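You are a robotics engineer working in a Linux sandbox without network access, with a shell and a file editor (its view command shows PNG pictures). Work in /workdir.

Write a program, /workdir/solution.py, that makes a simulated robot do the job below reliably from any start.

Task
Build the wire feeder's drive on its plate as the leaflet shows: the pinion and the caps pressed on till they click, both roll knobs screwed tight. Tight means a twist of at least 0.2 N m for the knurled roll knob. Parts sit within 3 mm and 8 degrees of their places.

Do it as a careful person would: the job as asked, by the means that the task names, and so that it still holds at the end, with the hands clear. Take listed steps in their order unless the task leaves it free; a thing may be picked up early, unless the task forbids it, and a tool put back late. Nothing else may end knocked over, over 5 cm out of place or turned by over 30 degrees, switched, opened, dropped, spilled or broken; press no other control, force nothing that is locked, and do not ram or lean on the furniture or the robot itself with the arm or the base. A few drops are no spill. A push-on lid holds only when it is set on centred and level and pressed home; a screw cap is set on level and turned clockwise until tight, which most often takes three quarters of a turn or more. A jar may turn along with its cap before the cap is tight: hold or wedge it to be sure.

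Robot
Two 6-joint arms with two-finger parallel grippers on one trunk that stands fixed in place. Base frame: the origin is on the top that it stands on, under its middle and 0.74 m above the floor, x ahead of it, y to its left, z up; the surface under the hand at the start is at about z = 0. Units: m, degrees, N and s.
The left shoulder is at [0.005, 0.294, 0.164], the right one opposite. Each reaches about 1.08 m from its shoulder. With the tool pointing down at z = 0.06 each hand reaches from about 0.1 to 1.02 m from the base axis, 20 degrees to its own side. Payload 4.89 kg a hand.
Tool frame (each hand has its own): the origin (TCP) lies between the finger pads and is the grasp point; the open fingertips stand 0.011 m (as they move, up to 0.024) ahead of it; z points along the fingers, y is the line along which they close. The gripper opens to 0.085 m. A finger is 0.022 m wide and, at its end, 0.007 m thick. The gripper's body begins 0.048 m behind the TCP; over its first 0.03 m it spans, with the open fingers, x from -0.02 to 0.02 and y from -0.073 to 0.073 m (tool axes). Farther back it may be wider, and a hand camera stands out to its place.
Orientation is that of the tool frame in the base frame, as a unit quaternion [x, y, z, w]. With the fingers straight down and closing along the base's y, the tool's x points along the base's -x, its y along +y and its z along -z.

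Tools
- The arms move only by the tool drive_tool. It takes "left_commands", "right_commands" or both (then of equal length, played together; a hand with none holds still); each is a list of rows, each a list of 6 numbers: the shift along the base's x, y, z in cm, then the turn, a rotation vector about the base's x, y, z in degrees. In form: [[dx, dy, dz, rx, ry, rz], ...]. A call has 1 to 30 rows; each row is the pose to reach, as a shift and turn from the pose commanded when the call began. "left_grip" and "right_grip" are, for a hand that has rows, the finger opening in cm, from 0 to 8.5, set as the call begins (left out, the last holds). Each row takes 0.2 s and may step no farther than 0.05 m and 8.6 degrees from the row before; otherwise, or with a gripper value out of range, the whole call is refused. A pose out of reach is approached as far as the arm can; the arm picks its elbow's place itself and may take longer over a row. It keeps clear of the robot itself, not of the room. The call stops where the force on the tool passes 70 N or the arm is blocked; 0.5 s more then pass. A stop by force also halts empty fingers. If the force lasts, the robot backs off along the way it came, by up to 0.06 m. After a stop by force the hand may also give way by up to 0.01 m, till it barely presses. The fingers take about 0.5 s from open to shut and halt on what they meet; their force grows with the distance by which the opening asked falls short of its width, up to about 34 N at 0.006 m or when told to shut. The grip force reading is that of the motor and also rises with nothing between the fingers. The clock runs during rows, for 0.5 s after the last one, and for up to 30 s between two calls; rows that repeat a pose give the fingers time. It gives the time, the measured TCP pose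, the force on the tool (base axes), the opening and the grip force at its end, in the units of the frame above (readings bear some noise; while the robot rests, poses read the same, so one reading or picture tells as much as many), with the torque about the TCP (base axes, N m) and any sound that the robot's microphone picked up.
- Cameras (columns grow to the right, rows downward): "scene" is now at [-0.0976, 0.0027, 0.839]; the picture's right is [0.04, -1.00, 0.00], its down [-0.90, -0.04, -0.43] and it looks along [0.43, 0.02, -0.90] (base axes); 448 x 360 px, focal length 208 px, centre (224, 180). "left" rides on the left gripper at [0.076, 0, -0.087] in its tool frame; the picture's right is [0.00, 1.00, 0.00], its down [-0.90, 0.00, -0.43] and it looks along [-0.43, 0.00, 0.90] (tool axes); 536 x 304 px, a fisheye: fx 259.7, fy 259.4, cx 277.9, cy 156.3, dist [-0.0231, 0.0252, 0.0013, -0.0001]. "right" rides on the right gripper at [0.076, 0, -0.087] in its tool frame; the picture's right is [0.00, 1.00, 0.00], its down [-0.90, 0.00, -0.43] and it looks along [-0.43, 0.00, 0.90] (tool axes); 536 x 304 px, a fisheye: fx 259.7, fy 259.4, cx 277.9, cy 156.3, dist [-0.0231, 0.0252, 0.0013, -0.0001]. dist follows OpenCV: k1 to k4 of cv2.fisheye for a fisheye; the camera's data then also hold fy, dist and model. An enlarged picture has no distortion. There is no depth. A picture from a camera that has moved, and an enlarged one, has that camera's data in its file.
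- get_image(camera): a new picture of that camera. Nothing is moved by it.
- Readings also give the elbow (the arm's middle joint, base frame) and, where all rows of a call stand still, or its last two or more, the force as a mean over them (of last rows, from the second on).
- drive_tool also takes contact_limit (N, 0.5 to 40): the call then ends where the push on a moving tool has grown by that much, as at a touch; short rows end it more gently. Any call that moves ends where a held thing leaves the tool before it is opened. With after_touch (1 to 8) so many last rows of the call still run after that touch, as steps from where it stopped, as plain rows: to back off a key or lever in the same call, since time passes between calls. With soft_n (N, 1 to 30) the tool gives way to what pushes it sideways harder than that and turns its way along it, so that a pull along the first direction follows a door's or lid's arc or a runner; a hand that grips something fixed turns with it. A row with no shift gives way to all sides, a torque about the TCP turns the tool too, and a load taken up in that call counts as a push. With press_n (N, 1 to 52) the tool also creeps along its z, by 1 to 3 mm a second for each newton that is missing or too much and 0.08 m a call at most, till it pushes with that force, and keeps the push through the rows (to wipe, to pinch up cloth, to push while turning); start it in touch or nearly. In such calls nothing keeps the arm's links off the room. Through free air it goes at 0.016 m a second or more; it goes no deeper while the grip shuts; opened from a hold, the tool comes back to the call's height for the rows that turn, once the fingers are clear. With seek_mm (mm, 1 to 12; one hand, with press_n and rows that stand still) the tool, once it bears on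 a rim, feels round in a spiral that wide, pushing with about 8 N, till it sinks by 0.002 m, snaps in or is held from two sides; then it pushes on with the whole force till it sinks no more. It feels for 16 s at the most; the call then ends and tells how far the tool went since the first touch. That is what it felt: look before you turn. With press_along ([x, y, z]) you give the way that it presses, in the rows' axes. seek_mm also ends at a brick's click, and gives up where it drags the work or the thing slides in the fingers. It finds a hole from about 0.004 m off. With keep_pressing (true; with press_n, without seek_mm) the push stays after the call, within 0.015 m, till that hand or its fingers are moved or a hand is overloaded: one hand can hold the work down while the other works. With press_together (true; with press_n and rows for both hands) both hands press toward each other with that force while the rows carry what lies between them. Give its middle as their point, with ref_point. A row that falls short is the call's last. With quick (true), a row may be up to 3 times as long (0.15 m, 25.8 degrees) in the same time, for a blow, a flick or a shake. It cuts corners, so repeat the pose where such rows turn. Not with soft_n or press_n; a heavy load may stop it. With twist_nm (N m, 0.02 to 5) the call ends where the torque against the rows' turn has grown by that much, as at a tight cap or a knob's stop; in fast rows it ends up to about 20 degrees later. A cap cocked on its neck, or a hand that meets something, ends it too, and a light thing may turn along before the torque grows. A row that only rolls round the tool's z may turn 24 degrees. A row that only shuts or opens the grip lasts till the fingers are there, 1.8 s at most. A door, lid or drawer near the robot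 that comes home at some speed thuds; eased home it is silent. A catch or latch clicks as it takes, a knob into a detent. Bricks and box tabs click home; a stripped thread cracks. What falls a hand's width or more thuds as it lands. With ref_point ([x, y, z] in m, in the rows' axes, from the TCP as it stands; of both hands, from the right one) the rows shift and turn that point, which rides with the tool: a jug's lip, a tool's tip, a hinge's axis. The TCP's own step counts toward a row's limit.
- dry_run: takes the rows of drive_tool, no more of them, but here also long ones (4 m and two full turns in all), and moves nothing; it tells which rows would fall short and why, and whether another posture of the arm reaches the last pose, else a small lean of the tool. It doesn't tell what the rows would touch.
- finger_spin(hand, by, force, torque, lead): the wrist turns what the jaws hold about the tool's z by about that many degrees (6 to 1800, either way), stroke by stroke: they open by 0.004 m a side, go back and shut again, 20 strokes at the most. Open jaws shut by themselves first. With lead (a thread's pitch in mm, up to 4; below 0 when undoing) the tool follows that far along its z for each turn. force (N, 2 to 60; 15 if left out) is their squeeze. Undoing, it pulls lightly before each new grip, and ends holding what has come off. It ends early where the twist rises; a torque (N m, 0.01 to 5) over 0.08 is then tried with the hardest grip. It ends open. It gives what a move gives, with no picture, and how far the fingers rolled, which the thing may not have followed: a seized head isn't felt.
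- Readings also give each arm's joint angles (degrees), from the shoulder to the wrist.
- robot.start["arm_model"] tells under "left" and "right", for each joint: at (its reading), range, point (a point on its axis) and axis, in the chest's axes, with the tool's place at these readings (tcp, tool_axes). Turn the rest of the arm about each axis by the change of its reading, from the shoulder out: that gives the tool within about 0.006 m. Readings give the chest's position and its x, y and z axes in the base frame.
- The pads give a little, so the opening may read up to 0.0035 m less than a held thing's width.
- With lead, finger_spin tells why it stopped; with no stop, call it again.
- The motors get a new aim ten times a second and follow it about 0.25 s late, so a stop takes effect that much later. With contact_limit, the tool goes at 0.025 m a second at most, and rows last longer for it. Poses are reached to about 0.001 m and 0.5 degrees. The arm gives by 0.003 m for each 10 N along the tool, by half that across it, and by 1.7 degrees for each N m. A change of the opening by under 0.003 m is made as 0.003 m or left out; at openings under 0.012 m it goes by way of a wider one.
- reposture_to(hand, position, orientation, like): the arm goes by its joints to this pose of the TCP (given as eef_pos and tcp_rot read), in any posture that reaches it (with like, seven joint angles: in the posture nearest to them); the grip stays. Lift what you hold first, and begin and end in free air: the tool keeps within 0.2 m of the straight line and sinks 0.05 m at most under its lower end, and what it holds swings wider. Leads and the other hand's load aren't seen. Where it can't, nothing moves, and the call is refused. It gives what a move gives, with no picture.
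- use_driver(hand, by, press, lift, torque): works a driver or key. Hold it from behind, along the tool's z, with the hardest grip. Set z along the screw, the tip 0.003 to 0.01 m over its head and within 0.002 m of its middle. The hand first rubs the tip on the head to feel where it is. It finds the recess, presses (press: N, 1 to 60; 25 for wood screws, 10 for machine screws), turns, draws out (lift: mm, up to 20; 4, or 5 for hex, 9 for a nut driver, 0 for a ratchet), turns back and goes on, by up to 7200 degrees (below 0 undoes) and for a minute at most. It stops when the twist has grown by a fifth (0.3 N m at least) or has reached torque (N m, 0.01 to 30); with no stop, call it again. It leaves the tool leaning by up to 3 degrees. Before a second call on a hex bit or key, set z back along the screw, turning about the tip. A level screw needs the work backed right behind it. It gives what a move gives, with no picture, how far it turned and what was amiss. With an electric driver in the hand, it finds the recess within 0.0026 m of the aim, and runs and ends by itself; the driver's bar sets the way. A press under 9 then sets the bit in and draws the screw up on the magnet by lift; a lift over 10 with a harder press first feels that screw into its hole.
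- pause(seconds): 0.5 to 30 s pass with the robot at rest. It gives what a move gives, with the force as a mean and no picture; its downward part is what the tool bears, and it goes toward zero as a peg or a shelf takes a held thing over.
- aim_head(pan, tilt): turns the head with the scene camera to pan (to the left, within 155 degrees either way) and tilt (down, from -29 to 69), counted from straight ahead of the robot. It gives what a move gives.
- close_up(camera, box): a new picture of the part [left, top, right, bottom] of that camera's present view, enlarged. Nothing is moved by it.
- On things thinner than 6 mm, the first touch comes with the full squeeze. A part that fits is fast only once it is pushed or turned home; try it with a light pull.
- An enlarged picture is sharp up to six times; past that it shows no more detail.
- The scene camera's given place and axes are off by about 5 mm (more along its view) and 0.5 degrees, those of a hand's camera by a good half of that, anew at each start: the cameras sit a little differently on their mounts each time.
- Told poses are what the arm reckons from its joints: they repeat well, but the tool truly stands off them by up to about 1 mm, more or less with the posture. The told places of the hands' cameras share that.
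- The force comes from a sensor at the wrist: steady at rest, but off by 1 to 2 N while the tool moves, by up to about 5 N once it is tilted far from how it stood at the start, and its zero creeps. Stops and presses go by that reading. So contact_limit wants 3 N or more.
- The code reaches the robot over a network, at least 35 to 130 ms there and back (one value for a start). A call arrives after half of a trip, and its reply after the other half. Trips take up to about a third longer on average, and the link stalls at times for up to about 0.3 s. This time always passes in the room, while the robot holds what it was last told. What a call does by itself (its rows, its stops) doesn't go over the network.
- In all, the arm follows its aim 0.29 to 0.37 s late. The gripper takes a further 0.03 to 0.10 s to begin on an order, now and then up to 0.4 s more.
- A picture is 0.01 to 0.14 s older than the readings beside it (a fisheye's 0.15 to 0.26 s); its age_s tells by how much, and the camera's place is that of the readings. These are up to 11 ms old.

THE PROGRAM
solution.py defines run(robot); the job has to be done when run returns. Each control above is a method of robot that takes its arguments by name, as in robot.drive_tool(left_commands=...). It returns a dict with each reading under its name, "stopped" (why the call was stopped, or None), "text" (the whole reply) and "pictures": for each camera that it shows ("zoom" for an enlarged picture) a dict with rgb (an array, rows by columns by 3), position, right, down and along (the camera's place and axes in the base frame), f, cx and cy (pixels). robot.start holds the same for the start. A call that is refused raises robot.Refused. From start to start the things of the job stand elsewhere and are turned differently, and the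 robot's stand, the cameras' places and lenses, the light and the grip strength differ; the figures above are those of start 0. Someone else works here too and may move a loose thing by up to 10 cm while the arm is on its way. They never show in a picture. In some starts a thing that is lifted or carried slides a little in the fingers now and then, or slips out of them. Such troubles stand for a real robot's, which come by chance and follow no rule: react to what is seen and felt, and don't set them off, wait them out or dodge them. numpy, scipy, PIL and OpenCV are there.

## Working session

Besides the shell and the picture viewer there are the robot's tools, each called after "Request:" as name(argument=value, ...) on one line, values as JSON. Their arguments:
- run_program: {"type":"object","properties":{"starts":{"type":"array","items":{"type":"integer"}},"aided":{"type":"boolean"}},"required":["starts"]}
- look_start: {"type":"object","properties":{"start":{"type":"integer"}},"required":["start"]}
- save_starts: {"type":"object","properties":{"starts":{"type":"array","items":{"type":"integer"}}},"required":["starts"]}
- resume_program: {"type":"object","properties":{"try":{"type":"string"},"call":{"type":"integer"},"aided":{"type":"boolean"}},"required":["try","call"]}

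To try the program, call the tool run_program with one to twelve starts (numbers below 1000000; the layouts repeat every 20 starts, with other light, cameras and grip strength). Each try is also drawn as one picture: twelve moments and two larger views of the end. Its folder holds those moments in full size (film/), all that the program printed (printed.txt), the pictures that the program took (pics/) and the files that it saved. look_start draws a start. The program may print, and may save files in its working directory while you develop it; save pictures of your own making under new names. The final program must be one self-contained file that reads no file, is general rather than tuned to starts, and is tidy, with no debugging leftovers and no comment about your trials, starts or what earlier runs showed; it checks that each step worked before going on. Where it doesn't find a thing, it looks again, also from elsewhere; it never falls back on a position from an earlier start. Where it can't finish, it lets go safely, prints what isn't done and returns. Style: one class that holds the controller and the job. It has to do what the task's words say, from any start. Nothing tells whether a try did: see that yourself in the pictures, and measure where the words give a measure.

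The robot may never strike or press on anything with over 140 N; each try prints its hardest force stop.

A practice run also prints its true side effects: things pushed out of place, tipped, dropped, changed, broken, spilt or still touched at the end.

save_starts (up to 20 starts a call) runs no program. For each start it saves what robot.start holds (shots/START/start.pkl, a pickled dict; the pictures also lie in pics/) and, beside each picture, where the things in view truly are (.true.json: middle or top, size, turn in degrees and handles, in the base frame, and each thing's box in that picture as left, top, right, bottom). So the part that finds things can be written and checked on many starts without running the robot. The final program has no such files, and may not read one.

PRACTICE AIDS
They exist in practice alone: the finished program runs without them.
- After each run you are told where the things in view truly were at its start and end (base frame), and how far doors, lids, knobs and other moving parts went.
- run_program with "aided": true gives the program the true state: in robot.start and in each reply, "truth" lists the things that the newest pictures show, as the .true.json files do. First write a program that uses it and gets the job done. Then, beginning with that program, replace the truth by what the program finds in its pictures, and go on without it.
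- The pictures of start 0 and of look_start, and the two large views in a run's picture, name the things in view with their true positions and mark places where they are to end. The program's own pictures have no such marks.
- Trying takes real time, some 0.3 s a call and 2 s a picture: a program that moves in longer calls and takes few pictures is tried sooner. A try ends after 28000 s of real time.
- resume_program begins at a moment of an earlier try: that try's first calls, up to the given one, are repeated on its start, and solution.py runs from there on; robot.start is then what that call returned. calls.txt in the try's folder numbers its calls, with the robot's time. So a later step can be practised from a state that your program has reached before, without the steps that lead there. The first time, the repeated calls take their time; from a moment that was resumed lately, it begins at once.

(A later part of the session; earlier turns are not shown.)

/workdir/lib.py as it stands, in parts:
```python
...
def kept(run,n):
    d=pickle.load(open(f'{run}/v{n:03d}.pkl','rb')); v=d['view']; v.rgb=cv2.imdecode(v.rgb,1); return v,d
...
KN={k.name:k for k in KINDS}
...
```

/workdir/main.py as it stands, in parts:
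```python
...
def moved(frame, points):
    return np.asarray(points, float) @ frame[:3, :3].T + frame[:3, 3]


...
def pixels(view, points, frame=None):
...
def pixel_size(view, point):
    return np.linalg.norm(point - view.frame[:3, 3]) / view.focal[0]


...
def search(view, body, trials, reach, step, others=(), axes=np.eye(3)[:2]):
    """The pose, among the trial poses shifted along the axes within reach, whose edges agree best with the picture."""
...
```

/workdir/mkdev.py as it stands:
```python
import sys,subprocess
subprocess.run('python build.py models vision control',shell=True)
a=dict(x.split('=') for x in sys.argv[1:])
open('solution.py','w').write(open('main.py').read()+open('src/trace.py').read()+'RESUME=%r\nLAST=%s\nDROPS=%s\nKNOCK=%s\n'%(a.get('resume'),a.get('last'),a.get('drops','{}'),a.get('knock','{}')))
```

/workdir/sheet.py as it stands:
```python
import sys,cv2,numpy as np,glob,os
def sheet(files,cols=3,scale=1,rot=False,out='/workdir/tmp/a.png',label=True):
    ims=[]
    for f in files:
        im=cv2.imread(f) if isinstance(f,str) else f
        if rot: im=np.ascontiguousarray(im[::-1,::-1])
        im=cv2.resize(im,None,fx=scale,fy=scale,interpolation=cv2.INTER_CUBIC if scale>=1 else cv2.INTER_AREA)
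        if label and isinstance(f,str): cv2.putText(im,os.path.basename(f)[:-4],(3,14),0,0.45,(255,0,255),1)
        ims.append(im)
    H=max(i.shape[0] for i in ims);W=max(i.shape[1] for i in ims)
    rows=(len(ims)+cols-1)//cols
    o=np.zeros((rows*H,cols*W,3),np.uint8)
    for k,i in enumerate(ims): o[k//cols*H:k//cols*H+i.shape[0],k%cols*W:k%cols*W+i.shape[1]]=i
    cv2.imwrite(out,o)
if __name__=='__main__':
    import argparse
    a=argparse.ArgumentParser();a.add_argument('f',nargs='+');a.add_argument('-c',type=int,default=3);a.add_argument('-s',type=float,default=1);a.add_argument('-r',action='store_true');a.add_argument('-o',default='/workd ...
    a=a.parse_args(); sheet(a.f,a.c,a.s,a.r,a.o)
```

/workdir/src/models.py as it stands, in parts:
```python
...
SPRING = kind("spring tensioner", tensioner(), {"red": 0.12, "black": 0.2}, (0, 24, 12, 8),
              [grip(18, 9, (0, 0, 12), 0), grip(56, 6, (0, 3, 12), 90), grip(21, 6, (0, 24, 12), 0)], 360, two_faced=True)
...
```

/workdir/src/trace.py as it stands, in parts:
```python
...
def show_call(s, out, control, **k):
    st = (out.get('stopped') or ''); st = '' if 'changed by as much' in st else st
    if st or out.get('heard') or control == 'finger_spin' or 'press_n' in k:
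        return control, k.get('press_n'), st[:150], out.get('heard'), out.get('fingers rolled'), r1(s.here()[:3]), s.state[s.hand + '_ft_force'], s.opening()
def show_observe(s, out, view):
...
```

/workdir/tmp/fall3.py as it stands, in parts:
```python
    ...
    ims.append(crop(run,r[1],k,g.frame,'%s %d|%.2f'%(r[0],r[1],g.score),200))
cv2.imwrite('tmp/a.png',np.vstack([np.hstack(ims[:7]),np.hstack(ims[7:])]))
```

```bash
cd /workdir && python mkdev.py && sed -i "s/if st or out.get('heard')/if st or 'as far as the arm can' in out['text'] or out.get('heard')/; s/return control, k.get('press_n'), st\[:150\]/return control, k.get('press_n'), 'SHORT' * ('as far as the arm can' in out['text']) + st[:150]/" src/trace.py && python mkdev.py && grep -n "SHORT" solution.py | cut -c1-120
```

```text
1689:        return control, k.get('press_n'), 'SHORT' * ('as far as the arm can' in out['text']) + st[:150], out.get('h
```

Request:
run_program(starts=[302,316,322,336,317,303,305,315], aided=true)

```text
start 302: the program ran to its end; ended at 1503 s after 703 calls; force stops 0; side effects: none; picture: runs/034_start302/film.png
truly, at the start (base frame, m): centre wire guide middle [0.243, -0.256, 0.014], turned -71.0 degrees; inlet wire guide middle [0.342, 0.037, 0.013], turned -101.0 degrees; outlet wire guide middle [0.214, -0.39, 0.013], turned -80.0 degrees; roll gear middle [0.427, 0.021, 0.005], turned -106.0 degrees; grooved feed roll middle [0.353, 0.144, 0.007], turned -119.0 degrees; plain pressure roll middle [0.346, 0.216, 0.007], turned -104.0 degrees; left pressure arm middle [0.447, 0.128, 0.017], turned -102.0 degrees; spring tensioner middle [0.484, 0.268, 0.012], turned -59.0 degrees; roll gear middle [0.337, -0.263, 0.005], turned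 -99.0 degrees; grooved feed roll middle [0.349, -0.327, 0.007], turned -96.0 degrees; plain pressure roll middle [0.331, -0.407, 0.007], turned -56.0 degrees; right pressure arm middle [0.427, -0.315, 0.017], turned -112.0 degrees; spring tensioner middle [0.357, -0.507, 0.012], turned -124.0 degrees; motor pinion middle [0.186, 0.018, 0.011], turned -77.0 degrees; knurled roll knob middle [0.171, 0.117, 0.009], turned -53.0 degrees; axle cap middle [0.452, 0.215, 0.007], turned -106.0 degrees
truly, at the end (base frame, m): centre wire guide middle [0.31, -0.1, 0.08], turned -90.0 degrees; inlet wire guide middle [0.31, -0.027, 0.079], turned -90.0 degrees; outlet wire guide middle [0.31, -0.172, 0.079], turned 90.0 degrees; roll gear middle [0.29, -0.138, 0.071], turned -56.0 degrees; grooved feed roll middle [0.29, -0.138, 0.083], turned -11.0 degrees; plain pressure roll middle [0.33, -0.139, 0.083], turned 88.0 degrees; left pressure arm middle [0.346, -0.05, 0.083], turned -91.0 degrees; spring tensioner middle [0.383, -0.182, 0.078], turned -90.0 degrees; roll gear middle [0.29, -0.062, 0.071], turned -62.0 degrees; grooved feed roll middle [0.29, -0.062, 0.083], turned 3.0 degrees; plain pressure roll middle [0.33, -0.062, 0.083], turned -28.0 degrees; right pressure arm middle [0.346, -0.151, 0.083], turned -89.0 degrees; spring tensioner middle [0.383, -0.018, 0.078], turned -90.0 degrees; motor pinion middle [0.268, -0.1, 0.077], turned -82.0 degrees; knurled roll knob middle [0.29, -0.138, 0.099], turned -79.0 degrees; axle cap middle [0.33, -0.139, 0.098], turned -143.0 degrees
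left pressure arm: it has shifted in the fingers
The wire drive is built.

start 316: the program ran to its end; ended at 1908 s after 849 calls; force stops 0; side effects: none; picture: runs/034_start316/film.png
truly, at the start (base frame, m): centre wire guide middle [0.136, -0.119, 0.014], turned -126.0 degrees; inlet wire guide middle [0.169, 0.168, 0.013], turned -51.0 degrees; outlet wire guide middle [0.256, -0.269, 0.013], turned -69.0 degrees; roll gear middle [0.416, 0.099, 0.005], turned -104.0 degrees; grooved feed roll middle [0.36, 0.23, 0.007], turned -91.0 degrees; plain pressure roll middle [0.342, 0.307, 0.007], turned -91.0 degrees; left pressure arm middle [0.434, 0.239, 0.017], turned -96.0 degrees; spring tensioner middle [0.435, 0.393, 0.012], turned -74.0 degrees; roll gear middle [0.218, -0.192, 0.005], turned -112.0 degrees; grooved feed roll middle [0.344, -0.224, 0.007], turned -90.0 degrees; plain pressure roll middle [0.33, -0.338, 0.007], turned -76.0 degrees; right pressure arm middle [0.431, -0.227, 0.017], turned -98.0 degrees; spring tensioner middle [0.319, -0.423, 0.012], turned -80.0 degrees; motor pinion middle [0.176, 0.054, 0.011], turned -60.0 degrees; knurled roll knob middle [0.19, 0.251, 0.009], turned -52.0 degrees; axle cap middle [0.497, 0.338, 0.007], turned -105.0 degrees
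truly, at the end (base frame, m): centre wire guide middle [0.31, 0.0, 0.08], turned -90.0 degrees; inlet wire guide middle [0.31, 0.072, 0.079], turned -90.0 degrees; outlet wire guide middle [0.31, -0.072, 0.079], turned 90.0 degrees; roll gear middle [0.29, 0.038, 0.071], turned 148.0 degrees; grooved feed roll middle [0.29, -0.038, 0.083], turned -82.0 degrees; plain pressure roll middle [0.33, -0.038, 0.083], turned 141.0 degrees; left pressure arm middle [0.345, 0.05, 0.083], turned -90.0 degrees; spring tensioner middle [0.383, -0.082, 0.078], turned 90.0 degrees; roll gear middle [0.29, -0.038, 0.071], turned -51.0 degrees; grooved feed roll middle [0.29, 0.038, 0.083], turned -12.0 degrees; plain pressure roll middle [0.33, 0.038, 0.083], turned -68.0 degrees; right pressure arm middle [0.345, -0.05, 0.083], turned -90.0 degrees; spring tensioner middle [0.383, 0.082, 0.078], turned -90.0 degrees; motor pinion middle [0.268, 0.0, 0.077], turned -57.0 degrees; knurled roll knob middle [0.29, -0.038, 0.099], turned -109.0 degrees; axle cap middle [0.33, -0.038, 0.098], turned -158.0 degrees
left roll gear: it does not go on to its place
outlet guide: it slipped out of the fingers
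right spring tensioner: it slipped out of the fingers
right pressure roll: it slipped out of the fingers
The wire drive is built.

start 322: the program ran to its end; ended at 1465 s after 659 calls; force stops 0; side effects: none; picture: runs/034_start322/film.png
truly, at the start (base frame, m): centre wire guide middle [0.243, -0.256, 0.014], turned -71.0 degrees; inlet wire guide middle [0.342, 0.037, 0.013], turned -101.0 degrees; outlet wire guide middle [0.214, -0.39, 0.013], turned -80.0 degrees; roll gear middle [0.427, 0.021, 0.005], turned -106.0 degrees; grooved feed roll middle [0.353, 0.144, 0.007], turned -119.0 degrees; plain pressure roll middle [0.346, 0.216, 0.007], turned -104.0 degrees; left pressure arm middle [0.447, 0.128, 0.017], turned -102.0 degrees; spring tensioner middle [0.484, 0.268, 0.012], turned -59.0 degrees; roll gear middle [0.337, -0.263, 0.005], turned -99.0 degrees; grooved feed roll middle [0.349, -0.327, 0.007], turned -96.0 degrees; plain pressure roll middle [0.331, -0.407, 0.007], turned -56.0 degrees; right pressure arm middle [0.427, -0.315, 0.017], turned -112.0 degrees; spring tensioner middle [0.357, -0.507, 0.012], turned -124.0 degrees; motor pinion middle [0.186, 0.018, 0.011], turned -77.0 degrees; knurled roll knob middle [0.171, 0.117, 0.009], turned -53.0 degrees; axle cap middle [0.452, 0.215, 0.007], turned -106.0 degrees
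truly, at the end (base frame, m): centre wire guide middle [0.31, -0.1, 0.08], turned -90.0 degrees; inlet wire guide middle [0.31, -0.027, 0.079], turned -90.0 degrees; outlet wire guide middle [0.31, -0.173, 0.079], turned 90.0 degrees; roll gear middle [0.29, -0.138, 0.071], turned -56.0 degrees; grooved feed roll middle [0.29, -0.138, 0.083], turned 171.0 degrees; plain pressure roll middle [0.33, -0.139, 0.083], turned 88.0 degrees; left pressure arm middle [0.345, -0.05, 0.083], turned -91.0 degrees; spring tensioner middle [0.383, -0.182, 0.078], turned -90.0 degrees; roll gear middle [0.29, -0.062, 0.071], turned -69.0 degrees; grooved feed roll middle [0.29, -0.062, 0.083], turned 5.0 degrees; plain pressure roll middle [0.33, -0.062, 0.083], turned -28.0 degrees; right pressure arm middle [0.346, -0.151, 0.083], turned -90.0 degrees; spring tensioner middle [0.383, -0.018, 0.078], turned -89.0 degrees; motor pinion middle [0.268, -0.1, 0.077], turned -82.0 degrees; knurled roll knob middle [0.29, -0.138, 0.099], turned -82.0 degrees; axle cap middle [0.33, -0.139, 0.098], turned -147.0 degrees
The wire drive is built.

start 336: the program ran to its end; ended at 1681 s after 783 calls; force stops 0; side effects: none; picture: runs/034_start336/film.png
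truly, at the start (base frame, m): centre wire guide middle [0.136, -0.119, 0.014], turned -126.0 degrees; inlet wire guide middle [0.169, 0.168, 0.013], turned -51.0 degrees; outlet wire guide middle [0.256, -0.269, 0.013], turned -69.0 degrees; roll gear middle [0.416, 0.099, 0.005], turned -104.0 degrees; grooved feed roll middle [0.36, 0.23, 0.007], turned -91.0 degrees; plain pressure roll middle [0.342, 0.307, 0.007], turned -91.0 degrees; left pressure arm middle [0.434, 0.239, 0.017], turned -96.0 degrees; spring tensioner middle [0.435, 0.393, 0.012], turned -74.0 degrees; roll gear middle [0.218, -0.192, 0.005], turned -112.0 degrees; grooved feed roll middle [0.344, -0.224, 0.007], turned -90.0 degrees; plain pressure roll middle [0.33, -0.338, 0.007], turned -76.0 degrees; right pressure arm middle [0.431, -0.227, 0.017], turned -98.0 degrees; spring tensioner middle [0.319, -0.423, 0.012], turned -80.0 degrees; motor pinion middle [0.176, 0.054, 0.011], turned -60.0 degrees; knurled roll knob middle [0.19, 0.251, 0.009], turned -52.0 degrees; axle cap middle [0.497, 0.338, 0.007], turned -105.0 degrees
truly, at the end (base frame, m): centre wire guide middle [0.31, 0.0, 0.08], turned -90.0 degrees; inlet wire guide middle [0.31, 0.072, 0.079], turned -90.0 degrees; outlet wire guide middle [0.31, -0.072, 0.079], turned 90.0 degrees; roll gear middle [0.29, 0.038, 0.071], turned 148.0 degrees; grooved feed roll middle [0.29, -0.038, 0.083], turned -170.0 degrees; plain pressure roll middle [0.331, -0.038, 0.083], turned -92.0 degrees; left pressure arm middle [0.345, 0.05, 0.083], turned -90.0 degrees; spring tensioner middle [0.383, -0.082, 0.078], turned -90.0 degrees; roll gear middle [0.29, -0.038, 0.071], turned -51.0 degrees; grooved feed roll middle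 [0.29, 0.038, 0.083], turned -41.0 degrees; plain pressure roll middle [0.33, 0.038, 0.083], turned -79.0 degrees; right pressure arm middle [0.346, -0.05, 0.083], turned -90.0 degrees; spring tensioner middle [0.383, 0.082, 0.078], turned -90.0 degrees; motor pinion middle [0.268, 0.0, 0.077], turned -59.0 degrees; knurled roll knob middle [0.29, -0.038, 0.099], turned -111.0 degrees; axle cap middle [0.331, -0.038, 0.098], turned -158.0 degrees
left pressure arm: it has shifted in the fingers
left feed roll: it slipped out of the fingers
left pressure roll: it slipped out of the fingers
The wire drive is built.

start 317: the program ran to its end; ended at 1409 s after 638 calls; force stops 0; side effects: none; picture: runs/034_start317/film.png
truly, at the start (base frame, m): centre wire guide middle [0.238, -0.202, 0.014], turned -88.0 degrees; inlet wire guide middle [0.261, 0.177, 0.013], turned -63.0 degrees; outlet wire guide middle [0.139, -0.13, 0.013], turned -109.0 degrees; roll gear middle [0.205, 0.112, 0.005], turned -82.0 degrees; grooved feed roll middle [0.324, 0.276, 0.007], turned -53.0 degrees; plain pressure roll middle [0.214, 0.242, 0.007], turned -98.0 degrees; left pressure arm middle [0.409, 0.2, 0.017], turned -64.0 degrees; spring tensioner middle [0.35, 0.353, 0.012], turned -105.0 degrees; roll gear middle [0.32, -0.125, 0.005], turned -57.0 degrees; grooved feed roll middle [0.336, -0.235, 0.007], turned -105.0 degrees; plain pressure roll middle [0.214, -0.258, 0.007], turned -115.0 degrees; right pressure arm middle [0.414, -0.211, 0.017], turned -106.0 degrees; spring tensioner middle [0.492, -0.388, 0.012], turned -75.0 degrees; motor pinion middle [0.323, 0.16, 0.011], turned -79.0 degrees; knurled roll knob middle [0.157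, 0.258, 0.009], turned -115.0 degrees; axle cap middle [0.439, 0.351, 0.007], turned -102.0 degrees
truly, at the end (base frame, m): centre wire guide middle [0.31, 0.0, 0.08], turned -90.0 degrees; inlet wire guide middle [0.31, 0.072, 0.079], turned -90.0 degrees; outlet wire guide middle [0.31, -0.073, 0.079], turned 90.0 degrees; roll gear middle [0.29, 0.038, 0.071], turned -132.0 degrees; grooved feed roll middle [0.29, -0.038, 0.083], turned -146.0 degrees; plain pressure roll middle [0.33, -0.038, 0.083], turned -92.0 degrees; left pressure arm middle [0.346, 0.05, 0.083], turned -90.0 degrees; spring tensioner middle [0.383, -0.082, 0.078], turned -90.0 degrees; roll gear middle [0.29, -0.038, 0.071], turned -58.0 degrees; grooved feed roll middle [0.29, 0.038, 0.083], turned 153.0 degrees; plain pressure roll middle [0.331, 0.038, 0.083], turned -126.0 degrees; right pressure arm middle [0.345, -0.05, 0.083], turned -90.0 degrees; spring tensioner middle [0.383, 0.082, 0.078], turned -90.0 degrees; motor pinion middle [0.268, 0.0, 0.077], turned -106.0 degrees; knurled roll knob middle [0.29, -0.038, 0.099], turned -114.0 degrees; axle cap middle [0.33, -0.038, 0.098], turned -157.0 degrees
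The wire drive is built.

start 303: the program ran to its end; ended at 1558 s after 699 calls; force stops 0; side effects: none; picture: runs/034_start303/film.png
truly, at the start (base frame, m): centre wire guide middle [0.206, -0.108, 0.014], turned -86.0 degrees; inlet wire guide middle [0.144, 0.212, 0.013], turned -91.0 degrees; outlet wire guide middle [0.167, -0.187, 0.013], turned -74.0 degrees; roll gear middle [0.34, 0.122, 0.005], turned -109.0 degrees; grooved feed roll middle [0.338, 0.257, 0.007], turned -108.0 degrees; plain pressure roll middle [0.201, 0.308, 0.007], turned -68.0 degrees; left pressure arm middle [0.428, 0.209, 0.017], turned -89.0 degrees; spring tensioner middle [0.456, 0.404, 0.012], turned -89.0 degrees; roll gear middle [0.323, -0.207, 0.005], turned -66.0 degrees; grooved feed roll middle [0.422, -0.133, 0.007], turned -98.0 degrees; plain pressure roll middle [0.21, -0.349, 0.007], turned -104.0 degrees; right pressure arm middle [0.433, -0.235, 0.017], turned -86.0 degrees; spring tensioner middle [0.376, -0.374, 0.012], turned -114.0 degrees; motor pinion middle [0.199, 0.123, 0.011], turned -110.0 degrees; knurled roll knob middle [0.345, 0.314, 0.009], turned -82.0 degrees; axle cap middle [0.287, 0.351, 0.007], turned -112.0 degrees
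truly, at the end (base frame, m): centre wire guide middle [0.31, 0.0, 0.08], turned -90.0 degrees; inlet wire guide middle [0.31, 0.072, 0.079], turned -90.0 degrees; outlet wire guide middle [0.31, -0.072, 0.079], turned 90.0 degrees; roll gear middle [0.29, 0.038, 0.071], turned -110.0 degrees; grooved feed roll middle [0.29, -0.038, 0.083], turned 173.0 degrees; plain pressure roll middle [0.331, -0.038, 0.083], turned 153.0 degrees; left pressure arm middle [0.346, 0.05, 0.083], turned -90.0 degrees; spring tensioner middle [0.383, -0.082, 0.078], turned -90.0 degrees; roll gear middle [0.29, -0.038, 0.071], turned 4.0 degrees; grooved feed roll middle [0.29, 0.038, 0.083], turned -76.0 degrees; plain pressure roll middle [0.33, 0.038, 0.083], turned 64.0 degrees; right pressure arm middle [0.346, -0.05, 0.083], turned -90.0 degrees; spring tensioner middle [0.383, 0.082, 0.078], turned -90.0 degrees; motor pinion middle [0.268, 0.0, 0.077], turned -118.0 degrees; knurled roll knob middle [0.29, -0.038, 0.099], turned -163.0 degrees; axle cap middle [0.331, -0.038, 0.098], turned 180.0 degrees
The wire drive is built.

start 305: the program ran to its end; ended at 1397 s after 652 calls; force stops 0; side effects: none; picture: runs/034_start305/film.png
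truly, at the start (base frame, m): centre wire guide middle [0.168, -0.114, 0.014], turned -102.0 degrees; inlet wire guide middle [0.265, 0.26, 0.013], turned -52.0 degrees; outlet wire guide middle [0.154, -0.169, 0.013], turned -94.0 degrees; roll gear middle [0.328, 0.146, 0.005], turned -97.0 degrees; grooved feed roll middle [0.325, 0.238, 0.007], turned -102.0 degrees; plain pressure roll middle [0.347, 0.329, 0.007], turned -70.0 degrees; left pressure arm middle [0.411, 0.223, 0.017], turned -103.0 degrees; spring tensioner middle [0.378, 0.383, 0.012], turned -86.0 degrees; roll gear middle [0.208, -0.051, 0.005], turned -81.0 degrees; grooved feed roll middle [0.343, -0.232, 0.007], turned -86.0 degrees; plain pressure roll middle [0.362, -0.312, 0.007], turned -80.0 degrees; right pressure arm middle [0.413, -0.193, 0.017], turned -94.0 degrees; spring tensioner middle [0.476, -0.417, 0.012], turned -91.0 degrees; motor pinion middle [0.149, 0.15, 0.011], turned -69.0 degrees; knurled roll knob middle [0.17, 0.283, 0.009], turned -118.0 degrees; axle cap middle [0.482, 0.327, 0.007], turned -104.0 degrees
truly, at the end (base frame, m): centre wire guide middle [0.31, 0.0, 0.08], turned -90.0 degrees; inlet wire guide middle [0.31, 0.073, 0.079], turned -90.0 degrees; outlet wire guide middle [0.31, -0.073, 0.079], turned 90.0 degrees; roll gear middle [0.29, -0.038, 0.071], turned -105.0 degrees; grooved feed roll middle [0.29, -0.038, 0.083], turned -94.0 degrees; plain pressure roll middle [0.331, -0.038, 0.083], turned -77.0 degrees; left pressure arm middle [0.346, 0.05, 0.083], turned -90.0 degrees; spring tensioner middle [0.383, -0.082, 0.078], turned -90.0 degrees; roll gear middle [0.29, 0.038, 0.071], turned -124.0 degrees; grooved feed roll middle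 [0.29, 0.038, 0.083], turned -95.0 degrees; plain pressure roll middle [0.331, 0.038, 0.083], turned -82.0 degrees; right pressure arm middle [0.346, -0.05, 0.083], turned -89.0 degrees; spring tensioner middle [0.383, 0.082, 0.078], turned -90.0 degrees; motor pinion middle [0.268, 0.0, 0.077], turned -75.0 degrees; knurled roll knob middle [0.29, -0.038, 0.099], turned 173.0 degrees; axle cap middle [0.331, -0.038, 0.098], turned -159.0 degrees
left roll gear: it is no longer where it was seen
The wire drive is built.

start 315: the program ran to its end; ended at 1542 s after 670 calls; force stops 0; side effects: none; picture: runs/034_start315/film.png
truly, at the start (base frame, m): centre wire guide middle [0.294, -0.184, 0.014], turned -98.0 degrees; inlet wire guide middle [0.153, 0.169, 0.013], turned -58.0 degrees; outlet wire guide middle [0.361, -0.149, 0.013], turned -61.0 degrees; roll gear middle [0.431, 0.088, 0.005], turned -85.0 degrees; grooved feed roll middle [0.314, 0.241, 0.007], turned -105.0 degrees; plain pressure roll middle [0.34, 0.339, 0.007], turned -116.0 degrees; left pressure arm middle [0.418, 0.221, 0.017], turned -109.0 degrees; spring tensioner middle [0.405, 0.408, 0.012], turned -86.0 degrees; roll gear middle [0.21, -0.059, 0.005], turned -69.0 degrees; grooved feed roll middle [0.328, -0.239, 0.007], turned -105.0 degrees; plain pressure roll middle [0.323, -0.307, 0.007], turned -112.0 degrees; right pressure arm middle [0.445, -0.192, 0.017], turned -69.0 degrees; spring tensioner middle [0.43, -0.285, 0.012], turned -94.0 degrees; motor pinion middle [0.176, 0.045, 0.011], turned -108.0 degrees; knurled roll knob middle [0.155, 0.328, 0.009], turned -77.0 degrees; axle cap middle [0.492, 0.283, 0.007], turned -106.0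 degrees
truly, at the end (base frame, m): centre wire guide middle [0.31, 0.0, 0.08], turned -90.0 degrees; inlet wire guide middle [0.31, 0.072, 0.079], turned -90.0 degrees; outlet wire guide middle [0.31, -0.072, 0.079], turned 90.0 degrees; roll gear middle [0.29, -0.038, 0.071], turned -160.0 degrees; grooved feed roll middle [0.29, -0.038, 0.083], turned -97.0 degrees; plain pressure roll middle [0.331, -0.038, 0.083], turned -123.0 degrees; left pressure arm middle [0.345, 0.05, 0.083], turned -89.0 degrees; spring tensioner middle [0.383, -0.082, 0.078], turned -90.0 degrees; roll gear middle [0.29, 0.038, 0.071], turned 1.0 degrees; grooved feed roll middle [0.29, 0.038, 0.083], turned -112.0 degrees; plain pressure roll middle [0.33, 0.038, 0.083], turned -115.0 degrees; right pressure arm middle [0.346, -0.05, 0.083], turned -90.0 degrees; spring tensioner middle [0.383, 0.082, 0.078], turned -90.0 degrees; motor pinion middle [0.268, 0.0, 0.077], turned -120.0 degrees; knurled roll knob middle [0.29, -0.038, 0.099], turned 127.0 degrees; axle cap middle [0.33, -0.038, 0.098], turned -151.0 degrees
outlet guide: it slipped out of the fingers
The wire drive is built.
```

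```bash
cd /workdir && ls runs/034_start316/film | tail -4; awk '/SEAT 9/{f=1} /SEAT 10/{f=0} f' runs/034_start316/log.txt | sed 's/, .ODD.*//' | cut -c1-200 | head -40; awk '/SEAT 1 /{f=1} /SEAT 2/{f=0} f' runs/034_start316/log.txt | sed 's/, .ODD.*//' | cut -c1-200 | head -40
```

```text
08_967s.png
09_1191s.png
10_1592s.png
11_1908s.png
 651.3   756 SEAT 9 right spring tensioner
 660.0   765   observe ('o67', 11, 'guesses', []) cpu 2.0
 660.0   765   look_at ('left', [437.6, 392.2, 11.9], [425.5, 393.5, 181.6, -4.1, -12.3], True) cpu 2.2
 660.0   765   find ('spring tensioner', [436.2, 396.1, 11.9], 'tilt', 0.0, 'score', 0.43, 'truth', ([-1.2, -3.1, 0.1], 0, np.float64(7.9))) cpu 2.2
 660.0   767   plan_fitting ([433.3, 395.7, 33.4, 8.1, 0.0], np.float64(3.9), 0.018000000000000002)
 665.2   770     locate pick o68 q 0.88 shift [-0.0, -2.4, -0.0] yaw 7.2 tilt 0.0 truth ([-1.1, -1.1, 0.1], 0, np.float64(0.6))
 670.1   773   feel_down (-0.8, 0.0276)
 673.1   776   pick 0.018
 675.0   778   !! call RuntimeError it slipped out of the fingers
 675.0   778   !! travel RuntimeError it slipped out of the fingers
 675.0   778   !! insert RuntimeError it slipped out of the fingers
 678.0   780   let_go 
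 682.0   791   observe ('o69', 11, 'guesses', [0.47, 0.47, 0.4, 0.4]
 682.0   791   look_at ('left', [421.5, 290.5, 74.5], [409.6, 294.8, 180.7, -19.5, -11.8], True) cpu 5.1
 682.0   791   recover  cpu 5.1
 690.1   803   observe ('o70', 11, 'guesses', [0.51, 0.49, 0.48, 0.46]) cpu 5.2
 690.1   803   look_at ('left', [429.5, 324.9, 11.9], [516.4, 302.3, 158.9, -14.9, -45.0], True) cpu 5.3
 699.4   816   observe ('o71', 10, 'guesses', [0.39, 0.2, 0.09, 0.05]) cpu 4.8
 699.4   816   look_at ('left', [429.5, 324.9, 11.9], [379.9, 393.6, 161.1, -54.7, 11.8], True) cpu 5.0
 699.4   817   examine ('spring tensioner', [431.7, 326.5, 11.2], 'tilt', 12.1, 'score', 0.55, 'truth', ([-1.7, 0.5, -1.2], 90, np.float64(87.9))) cpu 10.7
 699.4   817   find ('spring tensioner', [431.7, 326.5, 11.2], 'tilt', 12.1, 'score', 0.55, 'truth', ([-1.7, 0.5, -1.2], 90, np.float64(87.9))) cpu 10.7
 699.4   817   plan_fitting none
 699.4   821   plan_moving ([431.8, 326.5, 23.4, 79.0, 0.0], np.float64(-1.7), 0.056, 0.01)
 712.9   828     locate pick o72 q 0.65 shift [-1.4, 0.5, 0.1] yaw -1.8 tilt 13.0 truth ([-0.4, 0.4, -1.2], 90, np.float64(90.0))
 717.8   831   feel_down (-1.1, 0.066)
 722.3   836   pick 0.0564
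 722.3   836   spare_place ([462.6, 420.3, 25.0, 20.0, -12.3], 4.5)
 729.9   844   feel_down (5.5, 0.0564)
 733.2   847   set_aside [462.4, 420.0, 70.5, 20.2, -12.0]
 736.4   855   observe ('o73', 11, 'guesses', [0.66, 0.64, 0.44, 0.39]
 736.4   855   look_at ('left', [460.0, 420.0, 13.0], [448.2, 420.1, 181.1, -0.1, -12.0], True) cpu 4.4
 743.8   866   observe ('o74', 11, 'guesses', [0.69, 0.68, 0.67, 0.52]
 743.8   866   look_at ('left', [460.0, 420.0, 13.0], [548.9, 420.2, 158.1, 0.3, -45.2], True) cpu 5.1
 743.8   867   examine ('spring tensioner', [458.9, 422.6, 9.0], 'tilt', 89.5, 'score', 0.75, 'truth', ([-0.9, -0.6, 1.0], 90, np.float64(174.3))) cpu 10.0
 743.8   867   find ('spring tensioner', [458.9, 422.6, 9.0], 'tilt', 89.5, 'score', 0.75, 'truth', ([-0.9, -0.6, 1.0], 90, np.float64(174.3))) cpu 10.0
 743.8   867   plan_fitting none
 743.8   872   plan_moving ([466.2, 425.2, 23.2, 20.4, -50.0], np.float64(-4.1), 0.056, 0.01)
 753.5   876     locate pick o75 q 0.84 shift [-0.8, -0.2, 0.1] yaw -0.0 tilt 89.9 truth ([-0.0, -0.4, 1.0], 90, np.float64(179.0))
 758.4   879   feel_down (-1.2, 0.066)
 762.8   882   pick 0.056
 179.7   246 SEAT 1 left roll gear
 183.1   252   observe ('o22', 19, 'guesses', []) cpu 2.1
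 183.1   252   look_at ('left', [415.8, 100.0, 5.0], [445.0, 74.2, 178.0, -42.1, -28.4], True) cpu 2.2
 183.1   252   find ('roll gear', [416.6, 100.8, 5.0], 'tilt', 0.0, 'score', 0.78, 'truth', ([-0.6, -1.8, -0.0], 0, None)) cpu 2.2
 183.1   257   plan_fitting ([416.6, 100.8, 25.3, 20.0, 0.0], np.float64(3.5), 0.039) cpu 2.0
 191.9   262     locate pick o23 q 0.94 shift [-0.1, -0.7, 0.0] yaw 3.9 tilt 0.0 truth ([-0.5, -1.1, -0.0], 0, None)
 196.8   266   feel_down (-0.9, 0.0492)
 199.8   270   pick 0.0384
 206.8   283     locate aim o24 q 0.44 shift [1.3, -0.0, -1.1] yaw 0.2 tilt 0.4 truth ([-1.1, -0.2, 0.2], 48, None)
 206.8   283   aim ([290.3, 38.1, 91.7, -90.0, 0.1], 2.4)
 211.8   289   feel_down (38.0, 0.0384)
 214.2   292   call ('drive_tool', 10, '', None, None, [290.8, 38.4, 128.0], [0.0, 6.5, 8.7], 0.0384)
 216.7   295   call ('drive_tool', 10, '', None, None, [290.5, 38.4, 127.7], [1.8, 7.0, 8.2], 0.0384)
 219.1   300     locate aim o25 q 0.38 shift [-0.1, -0.0, 0.3] yaw -0.4 tilt 0.5 truth ([-0.5, -0.9, -0.2], 39, None)
 219.1   300   aim ([290.3, 38.2, 91.9, -90.0, 0.1], 2.6)
 224.4   305   feel_down (35.4, 0.0384)
 229.7   312   call ('drive_tool', 10, 'stopped in row 8 (left hand): it sank and bears again, or is held from two sides; the commanded pose is now the measured one', None, None, [289.9, 41.0, 117.5],
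 232.1   315   call ('drive_tool', 10, '', None, None, [290.0, 41.0, 117.4], [-0.5, 1.1, 8.4], 0.0384)
 234.6   319     locate aim o26 q 0.39 shift [0.8, -0.0, -0.7] yaw 2.3 tilt 0.3 truth ([-1.1, -0.5, 0.4], 39, None)
 234.6   319   aim ([289.6, 37.7, 91.8, -90.0, 0.0], 2.5)
 239.8   324   feel_down (35.7, 0.0384)
 243.8   329   call ('drive_tool', 10, 'stopped in row 8 (left hand): it sank and bears again, or is held from two sides; the commanded pose is now the measured one', None, None, [289.7, 40.8, 117.6],
 246.2   332   call ('drive_tool', 10, '', None, None, [289.9, 40.8, 117.5], [-0.5, 0.8, 8.4], 0.0384)
 247.4   333   !! insert RuntimeError it does not go on to its place
 249.1   336   spare_place ([160.8, 11.1, 25.6, -60.0, 0.0], 0.2)
 255.9   343   feel_down (15.7, 0.0384)
 258.9   345   set_aside [160.9, 11.2, 81.7, -59.7, 0.1]
 261.7   347   let_go 
 261.7   347   recover 
 264.6   352   observe ('o27', 19, 'guesses', [])
 264.6   352   look_at ('left', [161.6, 12.5, 5.1], [158.4, 23.5, 180.9, -76.1, -12.1], True)
 264.6   352   find ('roll gear', [162.2, 13.6, 5.0], 'tilt', 0.0, 'score', 0.84, 'truth', ([-1.2, -2.6, 0.0], 0, None))
 264.6   357   plan_fitting ([162.2, 13.6, 25.3, -60.0, 0.0], np.float64(4.0), 0.039) cpu 2.3
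 271.4   360     locate pick o28 q 0.89 shift [-0.0, -2.2, 0.1] yaw 8.9 tilt 0.0 truth ([-1.2, -0.4, -0.1], 0, None)
 276.2   363   feel_down (-1.4, 0.0488)
 279.2   367   pick 0.0384
 284.2   375     locate aim o29 q 0.88 shift [0.7, 0.0, -1.7] yaw -0.3 tilt 0.2 truth ([-1.2, -0.2, 1.5], 0, None)
 284.2   375   aim ([290.2, 36.8, 91.2, -89.0, -0.6], 1.5)
 289.4   380   feel_down (-0.0, 0.0384)
 293.7   384     locate seated o30 q 0.85 shift [0.3, -0.1, 0.3] yaw -0.2 tilt 0.4 truth ([-1.3, -0.6, -1.0], 0, None)
```

View /workdir/runs/034_start316/film.png

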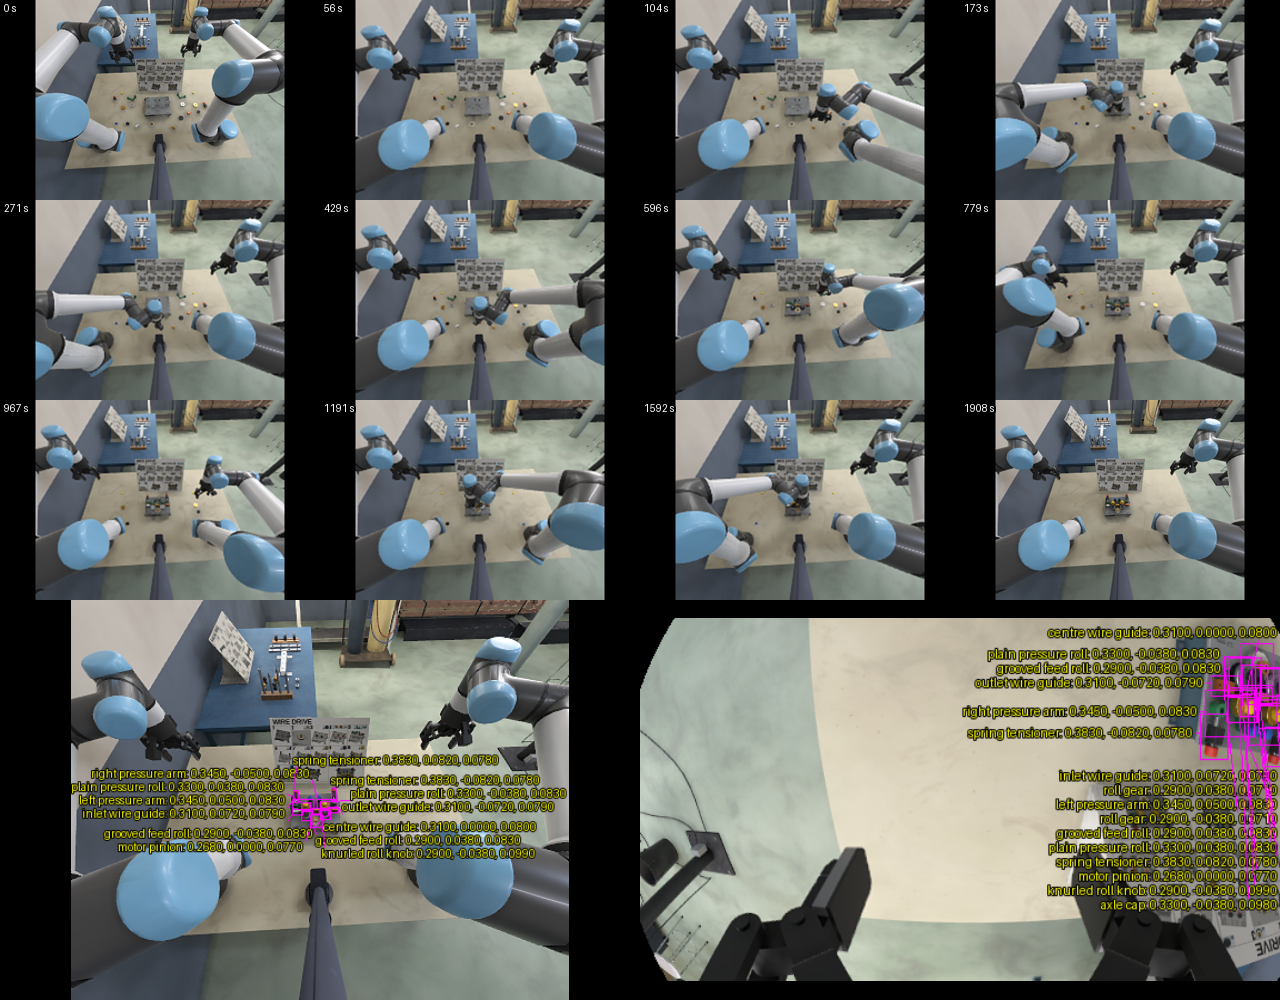

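```bash
cd /workdir && grep -E "locate (pick|aim|seated)" runs/034_start316/log.txt | awk '$1>660 && $1<900' | cut -c1-170; rm -f tmp/a.png; python - <<'EOF'
from lib import *
import re
ims=[]
for l in open('runs/034_start316/log.txt'):
    m=re.search(r'locate (pick|aim|seated) o(\d+)',l)
    if m and 600<float(l.split()[0])<900:
        v,d=kept('runs/034_start316',int(m[2]))
        if d['kind']=='spring tensioner':
            c=pixels(v,moved(d['out'],SPRING.middle)).astype(int); h=int(0.038/pixel_size(v,d['out'][:3,3]))
            im=cv2.copyMakeBorder(v.rgb,h,h,h,h,0)[max(0,c[1]):c[1]+2*h,max(0,c[0]):c[0]+2*h,::-1]
            im=cv2.resize(im,(300,300),interpolation=cv2.INTER_CUBIC); im=((im/255.)**0.55*255).astype(np.uint8)
            cv2.putText(im,m[1]+m[2],(2,12),0,0.45,(255,0,255)); ims.append(im)
print(len(ims)); ims=ims[:12]+[np.zeros_like(ims[0])]*(12-len(ims[:12]))
cv2.imwrite('tmp/a.png',np.vstack([np.hstack(ims[i:i+4]) for i in (0,4,8)]))
EOF
```

```text
 665.2   770     locate pick o68 q 0.88 shift [-0.0, -2.4, -0.0] yaw 7.2 tilt 0.0 truth ([-1.1, -1.1, 0.1], 0, np.float64(0.6))
 712.9   828     locate pick o72 q 0.65 shift [-1.4, 0.5, 0.1] yaw -1.8 tilt 13.0 truth ([-0.4, 0.4, -1.2], 90, np.float64(90.0))
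 753.5   876     locate pick o75 q 0.84 shift [-0.8, -0.2, 0.1] yaw -0.0 tilt 89.9 truth ([-0.0, -0.4, 1.0], 90, np.float64(179.0))
 800.3   930     locate pick o78 q 0.84 shift [-0.3, 0.1, 0.0] yaw -0.0 tilt 0.0 truth ([-0.8, -0.5, 0.1], 180, np.float64(179.7))
 816.8   948     locate aim o79 q 0.73 shift [-0.0, -0.1, 0.1] yaw 0.0 tilt 0.2 truth ([-0.3, -0.0, -0.2], 180, np.float64(179.9))
 827.5   960     locate seated o80 q 0.83 shift [-0.0, -1.5, -0.4] yaw -0.3 tilt 0.1 truth ([-1.0, -0.6, -0.4], 180, np.float64(-179.7))
 837.6   972     locate seated o82 q 0.80 shift [0.4, -0.3, -1.7] yaw 0.1 tilt 0.3 truth ([-0.8, 0.5, 1.3], 0, np.float64(-0.0))
 842.5   980     locate seated o84 q 0.94 shift [0.0, -0.0, -0.3] yaw -0.1 tilt 0.3 truth ([-0.4, 1.0, 0.3], 0, np.float64(0.2))
 853.7   993     locate seated o86 q 0.91 shift [0.1, 0.1, -0.9] yaw -0.0 tilt 0.1 truth ([-0.8, -0.4, 0.2], 0, np.float64(0.1))
 858.8  1001     locate seated o88 q 0.79 shift [0.6, 0.0, -2.1] yaw -0.4 tilt 0.4 truth ([-1.1, -0.3, 1.2], 0, np.float64(0.4))
 869.8  1013     locate seated o90 q 0.80 shift [0.5, -0.8, -1.9] yaw -0.1 tilt 0.6 truth ([-0.8, 0.8, 1.3], 180, np.float64(-179.8))
 883.9  1028     locate pick o92 q 0.82 shift [-0.8, 0.7, -0.0] yaw -0.0 tilt 0.0 truth ([0.0, 1.1, 0.1], 0, None)
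 898.1  1045     locate aim o93 q 0.76 shift [0.2, 0.0, -2.0] yaw 0.0 tilt 0.6 truth ([-0.3, -0.6, 2.4], 1, None)
11
```

View /workdir/tmp/a.png

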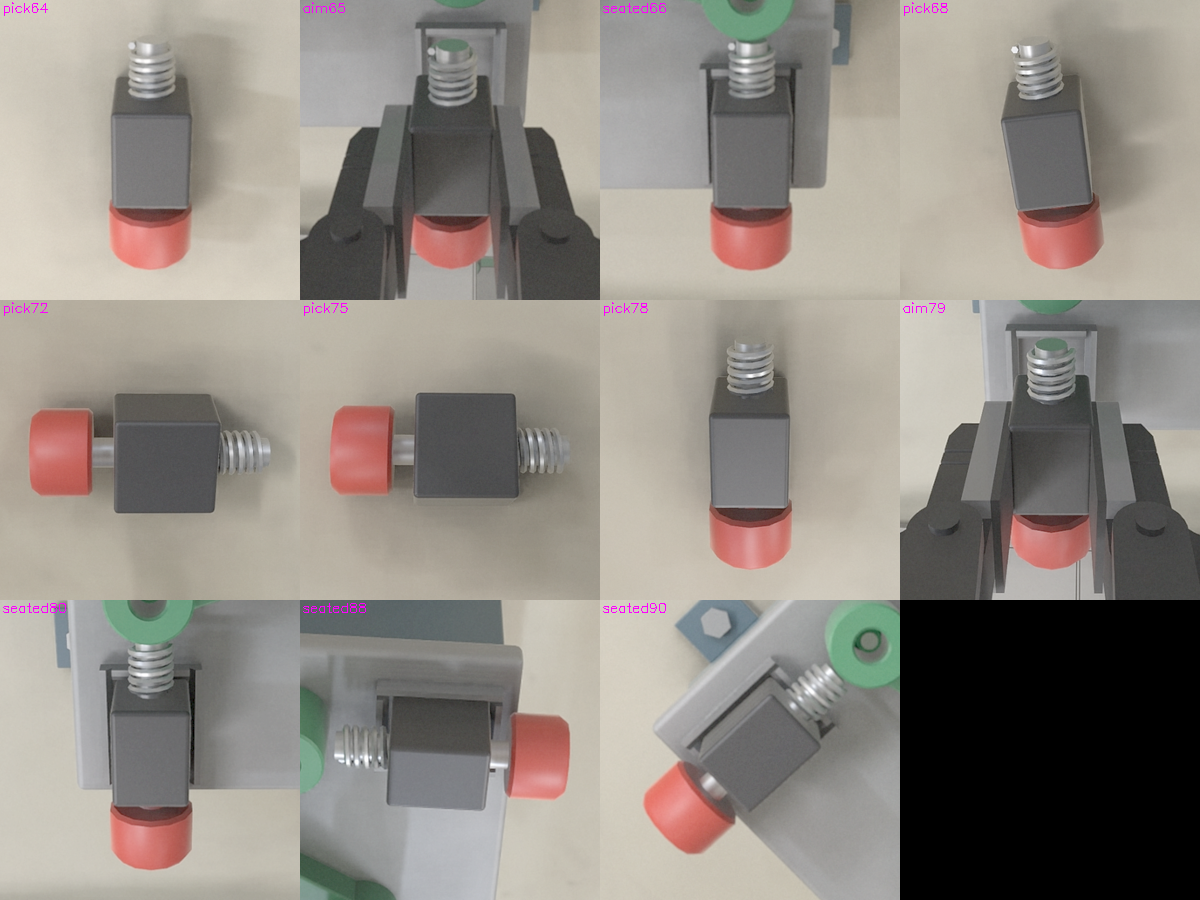

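```bash
cd /workdir && python - <<'EOF'
import re,glob,collections,numpy as np
Q=collections.defaultdict(list)
for f in sorted(glob.glob('runs/0[23][0-9]_start*/log.txt')):
    if int(f[5:8])<28: continue
    kind=None
    for l in open(f):
        m=re.search(r'SEAT \d+ (?:left |right )?(.*)',l)
        if m: kind=m[1]
        m=re.search(r'locate (aim|pick) o(\d+) q ([\d.]+) .* truth (?:None|\(\[(.*?)\], (\d+))',l)
        if m: Q[m[1],kind].append((float(m[3]),int(m[5]) if m[5] and max(abs(float(x)) for x in m[4].split(','))<30 else -1,f[5:17],m[2]))
for k in sorted(Q):
    good=sorted(q for q in Q[k] if q[1]<8 or q[1]>172); bad=sorted(q for q in Q[k] if 8<=q[1]<=172)
    print(k,len(good),[(g[0],g[2][-3:],g[3]) for g in good[:3]],'med',good[len(good)//2][0],'| tilted',[(b[0],b[1]) for b in bad][-6:] if k[0]=='aim' else '')
EOF
```

```text
('aim', 'axle cap') 58 [(0.84, '205', '86'), (0.85, '106', '90'), (0.86, '213', '97')] med 0.94 | tilted []
('aim', 'centre guide') 38 [(0.7, '303', '40'), (0.77, '109', '215'), (0.78, '111', '33')] med 0.88 | tilted []
('aim', 'feed roll') 64 [(0.59, '104', '58'), (0.6, '322', '62'), (0.6, '322', '63')] med 0.88 | tilted []
('aim', 'inlet guide') 33 [(0.57, '108', '56'), (0.62, '216', '43'), (0.62, '303', '46')] med 0.74 | tilted []
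('aim', 'motor pinion') 32 [(0.69, '109', '13'), (0.69, '219', '13'), (0.69, '317', '13')] med 0.78 | tilted []
('aim', 'outlet guide') 40 [(0.6, '122', '35'), (0.61, '213', '30'), (0.62, '302', '28')] med 0.79 | tilted []
('aim', 'pivot cap') 50 [(0.75, '104', '102'), (0.75, '305', '103'), (0.79, '119', '104')] med 0.91 | tilted []
('aim', 'pressure arm') 65 [(0.56, '302', '43'), (0.76, '215', '43'), (0.83, '218', '39')] med 0.9 | tilted [(0.41, 18)]
('aim', 'pressure roll') 62 [(0.59, '322', '71'), (0.71, '322', '72'), (0.74, '214', '76')] med 0.91 | tilted []
('aim', 'roll gear') 63 [(0.56, '302', '21'), (0.62, '302', '17'), (0.71, '200', '18')] med 0.85 | tilted [(0.37, 48), (0.38, 39), (0.39, 39), (0.42, 10), (0.44, 48), (0.52, 8)]
('aim', 'roll knob') 56 [(0.72, '302', '87'), (0.79, '104', '81'), (0.81, '214', '100')] med 0.89 | tilted []
('aim', 'spring tensioner') 61 [(0.58, '103', '68'), (0.63, '336', '62'), (0.66, '210', '60')] med 0.74 | tilted [(0.69, 11)]
('pick', 'axle cap') 59 [(0.88, '104', '89'), (0.9, '302', '94'), (0.9, '315', '91')] med 0.93 | tilted 
('pick', 'centre guide') 43 [(0.82, '109', '164'), (0.83, '303', '39'), (0.84, '107', '30')] med 0.94 | tilted 
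('pick', 'feed roll') 67 [(0.4, '322', '61'), (0.47, '210', '73'), (0.48, '218', '58')] med 0.78 | tilted 
('pick', 'inlet guide') 37 [(0.7, '108', '55'), (0.73, '305', '36'), (0.79, '215', '34')] med 0.86 | tilted 
('pick', 'motor pinion') 36 [(0.07, '119', '12'), (0.82, '218', '12'), (0.85, '202', '12')] med 0.88 | tilted 
('pick', 'outlet guide') 54 [(0.03, '109', '80'), (0.7, '106', '24'), (0.75, '109', '84')] med 0.91 | tilted 
('pick', 'pivot cap') 104 [(0.81, '202', '167'), (0.81, '216', '117'), (0.83, '202', '152')] med 0.93 | tilted 
('pick', 'pressure arm') 65 [(0.11, '215', '38'), (0.73, '119', '67'), (0.73, '109', '36')] med 0.81 | tilted 
('pick', 'pressure roll') 75 [(0.78, '107', '63'), (0.78, '119', '73'), (0.78, '210', '77')] med 0.88 | tilted 
('pick', 'roll gear') 73 [(0.0, '216', '18'), (0.14, '305', '16'), (0.76, '202', '20')] med 0.85 | tilted 
('pick', 'roll knob') 104 [(0.83, '109', '234'), (0.84, '103', '107'), (0.84, '213', '88')] med 0.9 | tilted 
('pick', 'spring tensioner') 65 [(0.76, '218', '50'), (0.76, '305', '53'), (0.77, '302', '59')] med 0.84 | tilted 
```

```bash
cd /workdir && rm -f tmp/a.png; python - <<'EOF'
from lib import *
import re,collections
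flip=collections.defaultdict(list); slips=collections.Counter(); runs=0; ex=collections.defaultdict(list)
for f in sorted(glob.glob('runs/0*_start*/log.txt')):
    r=int(f[5:8]); kind=None; last={}
    if r in (28,30,34): runs+=1
    for l in open(f):
        m=re.search(r'SEAT (\d+) (?:left |right )?(.*)',l)
        if m: kind=m[2]; n=m[1]; first=True
        if '!! call RuntimeError it slipped' in l and r in (28,30,34): slips[kind]+=1
        m=re.search(r'locate (pick|aim) o(\d+) q ([\d.]+) .* truth \(\[(.*?)\], (\d+)',l)
        if m and max(abs(float(x)) for x in m[4].split(','))<5:
            if m[1]=='aim' and int(m[5])>170 and r in (28,30,34): flip[kind].append(f[5:17])
            if m[1]=='pick' and int(m[5]) in (0,180): ex[kind,int(m[5])].append((os.path.dirname(f),int(m[2])))
print(runs,dict(slips),dict(flip))
rows=[]
for kind in ('roll gear','feed roll','pressure roll'):
    fl=[e for e in ex[kind,180] if os.path.exists(f'{e[0]}/v{e[1]:03d}.pkl')][-3:]; ims=[]
    for run,n in fl:
        up=[e for e in ex[kind,0] if e[0]==run][:1]
        for (run,n),t in zip(up+[(run,n)],('up','flipped')[-len(up)-1:]):
            v,d=kept(run,n); c=pixels(v,moved(d['out'],KN[kind].middle)).astype(int); h=int(0.026/pixel_size(v,d['out'][:3,3]))
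            im=cv2.copyMakeBorder(v.rgb,h,h,h,h,0)[max(0,c[1]):c[1]+2*h,max(0,c[0]):c[0]+2*h,::-1]
            im=cv2.resize(im,(240,240),interpolation=cv2.INTER_CUBIC); im=((im/255.)**0.7*255).astype(np.uint8)
            cv2.putText(im,t,(2,12),0,0.45,(255,0,255)); ims.append(im)
    rows.append(np.hstack(ims+[np.zeros((240,240,3),np.uint8)]*(6-len(ims))))
cv2.imwrite('tmp/a.png',np.vstack(rows))
EOF
```

```text
28 {'feed roll': 5, 'pressure roll': 6, 'outlet guide': 5, 'motor pinion': 2, 'centre guide': 1, 'roll gear': 2, 'spring tensioner': 2} {'spring tensioner': ['034_start316']}
```

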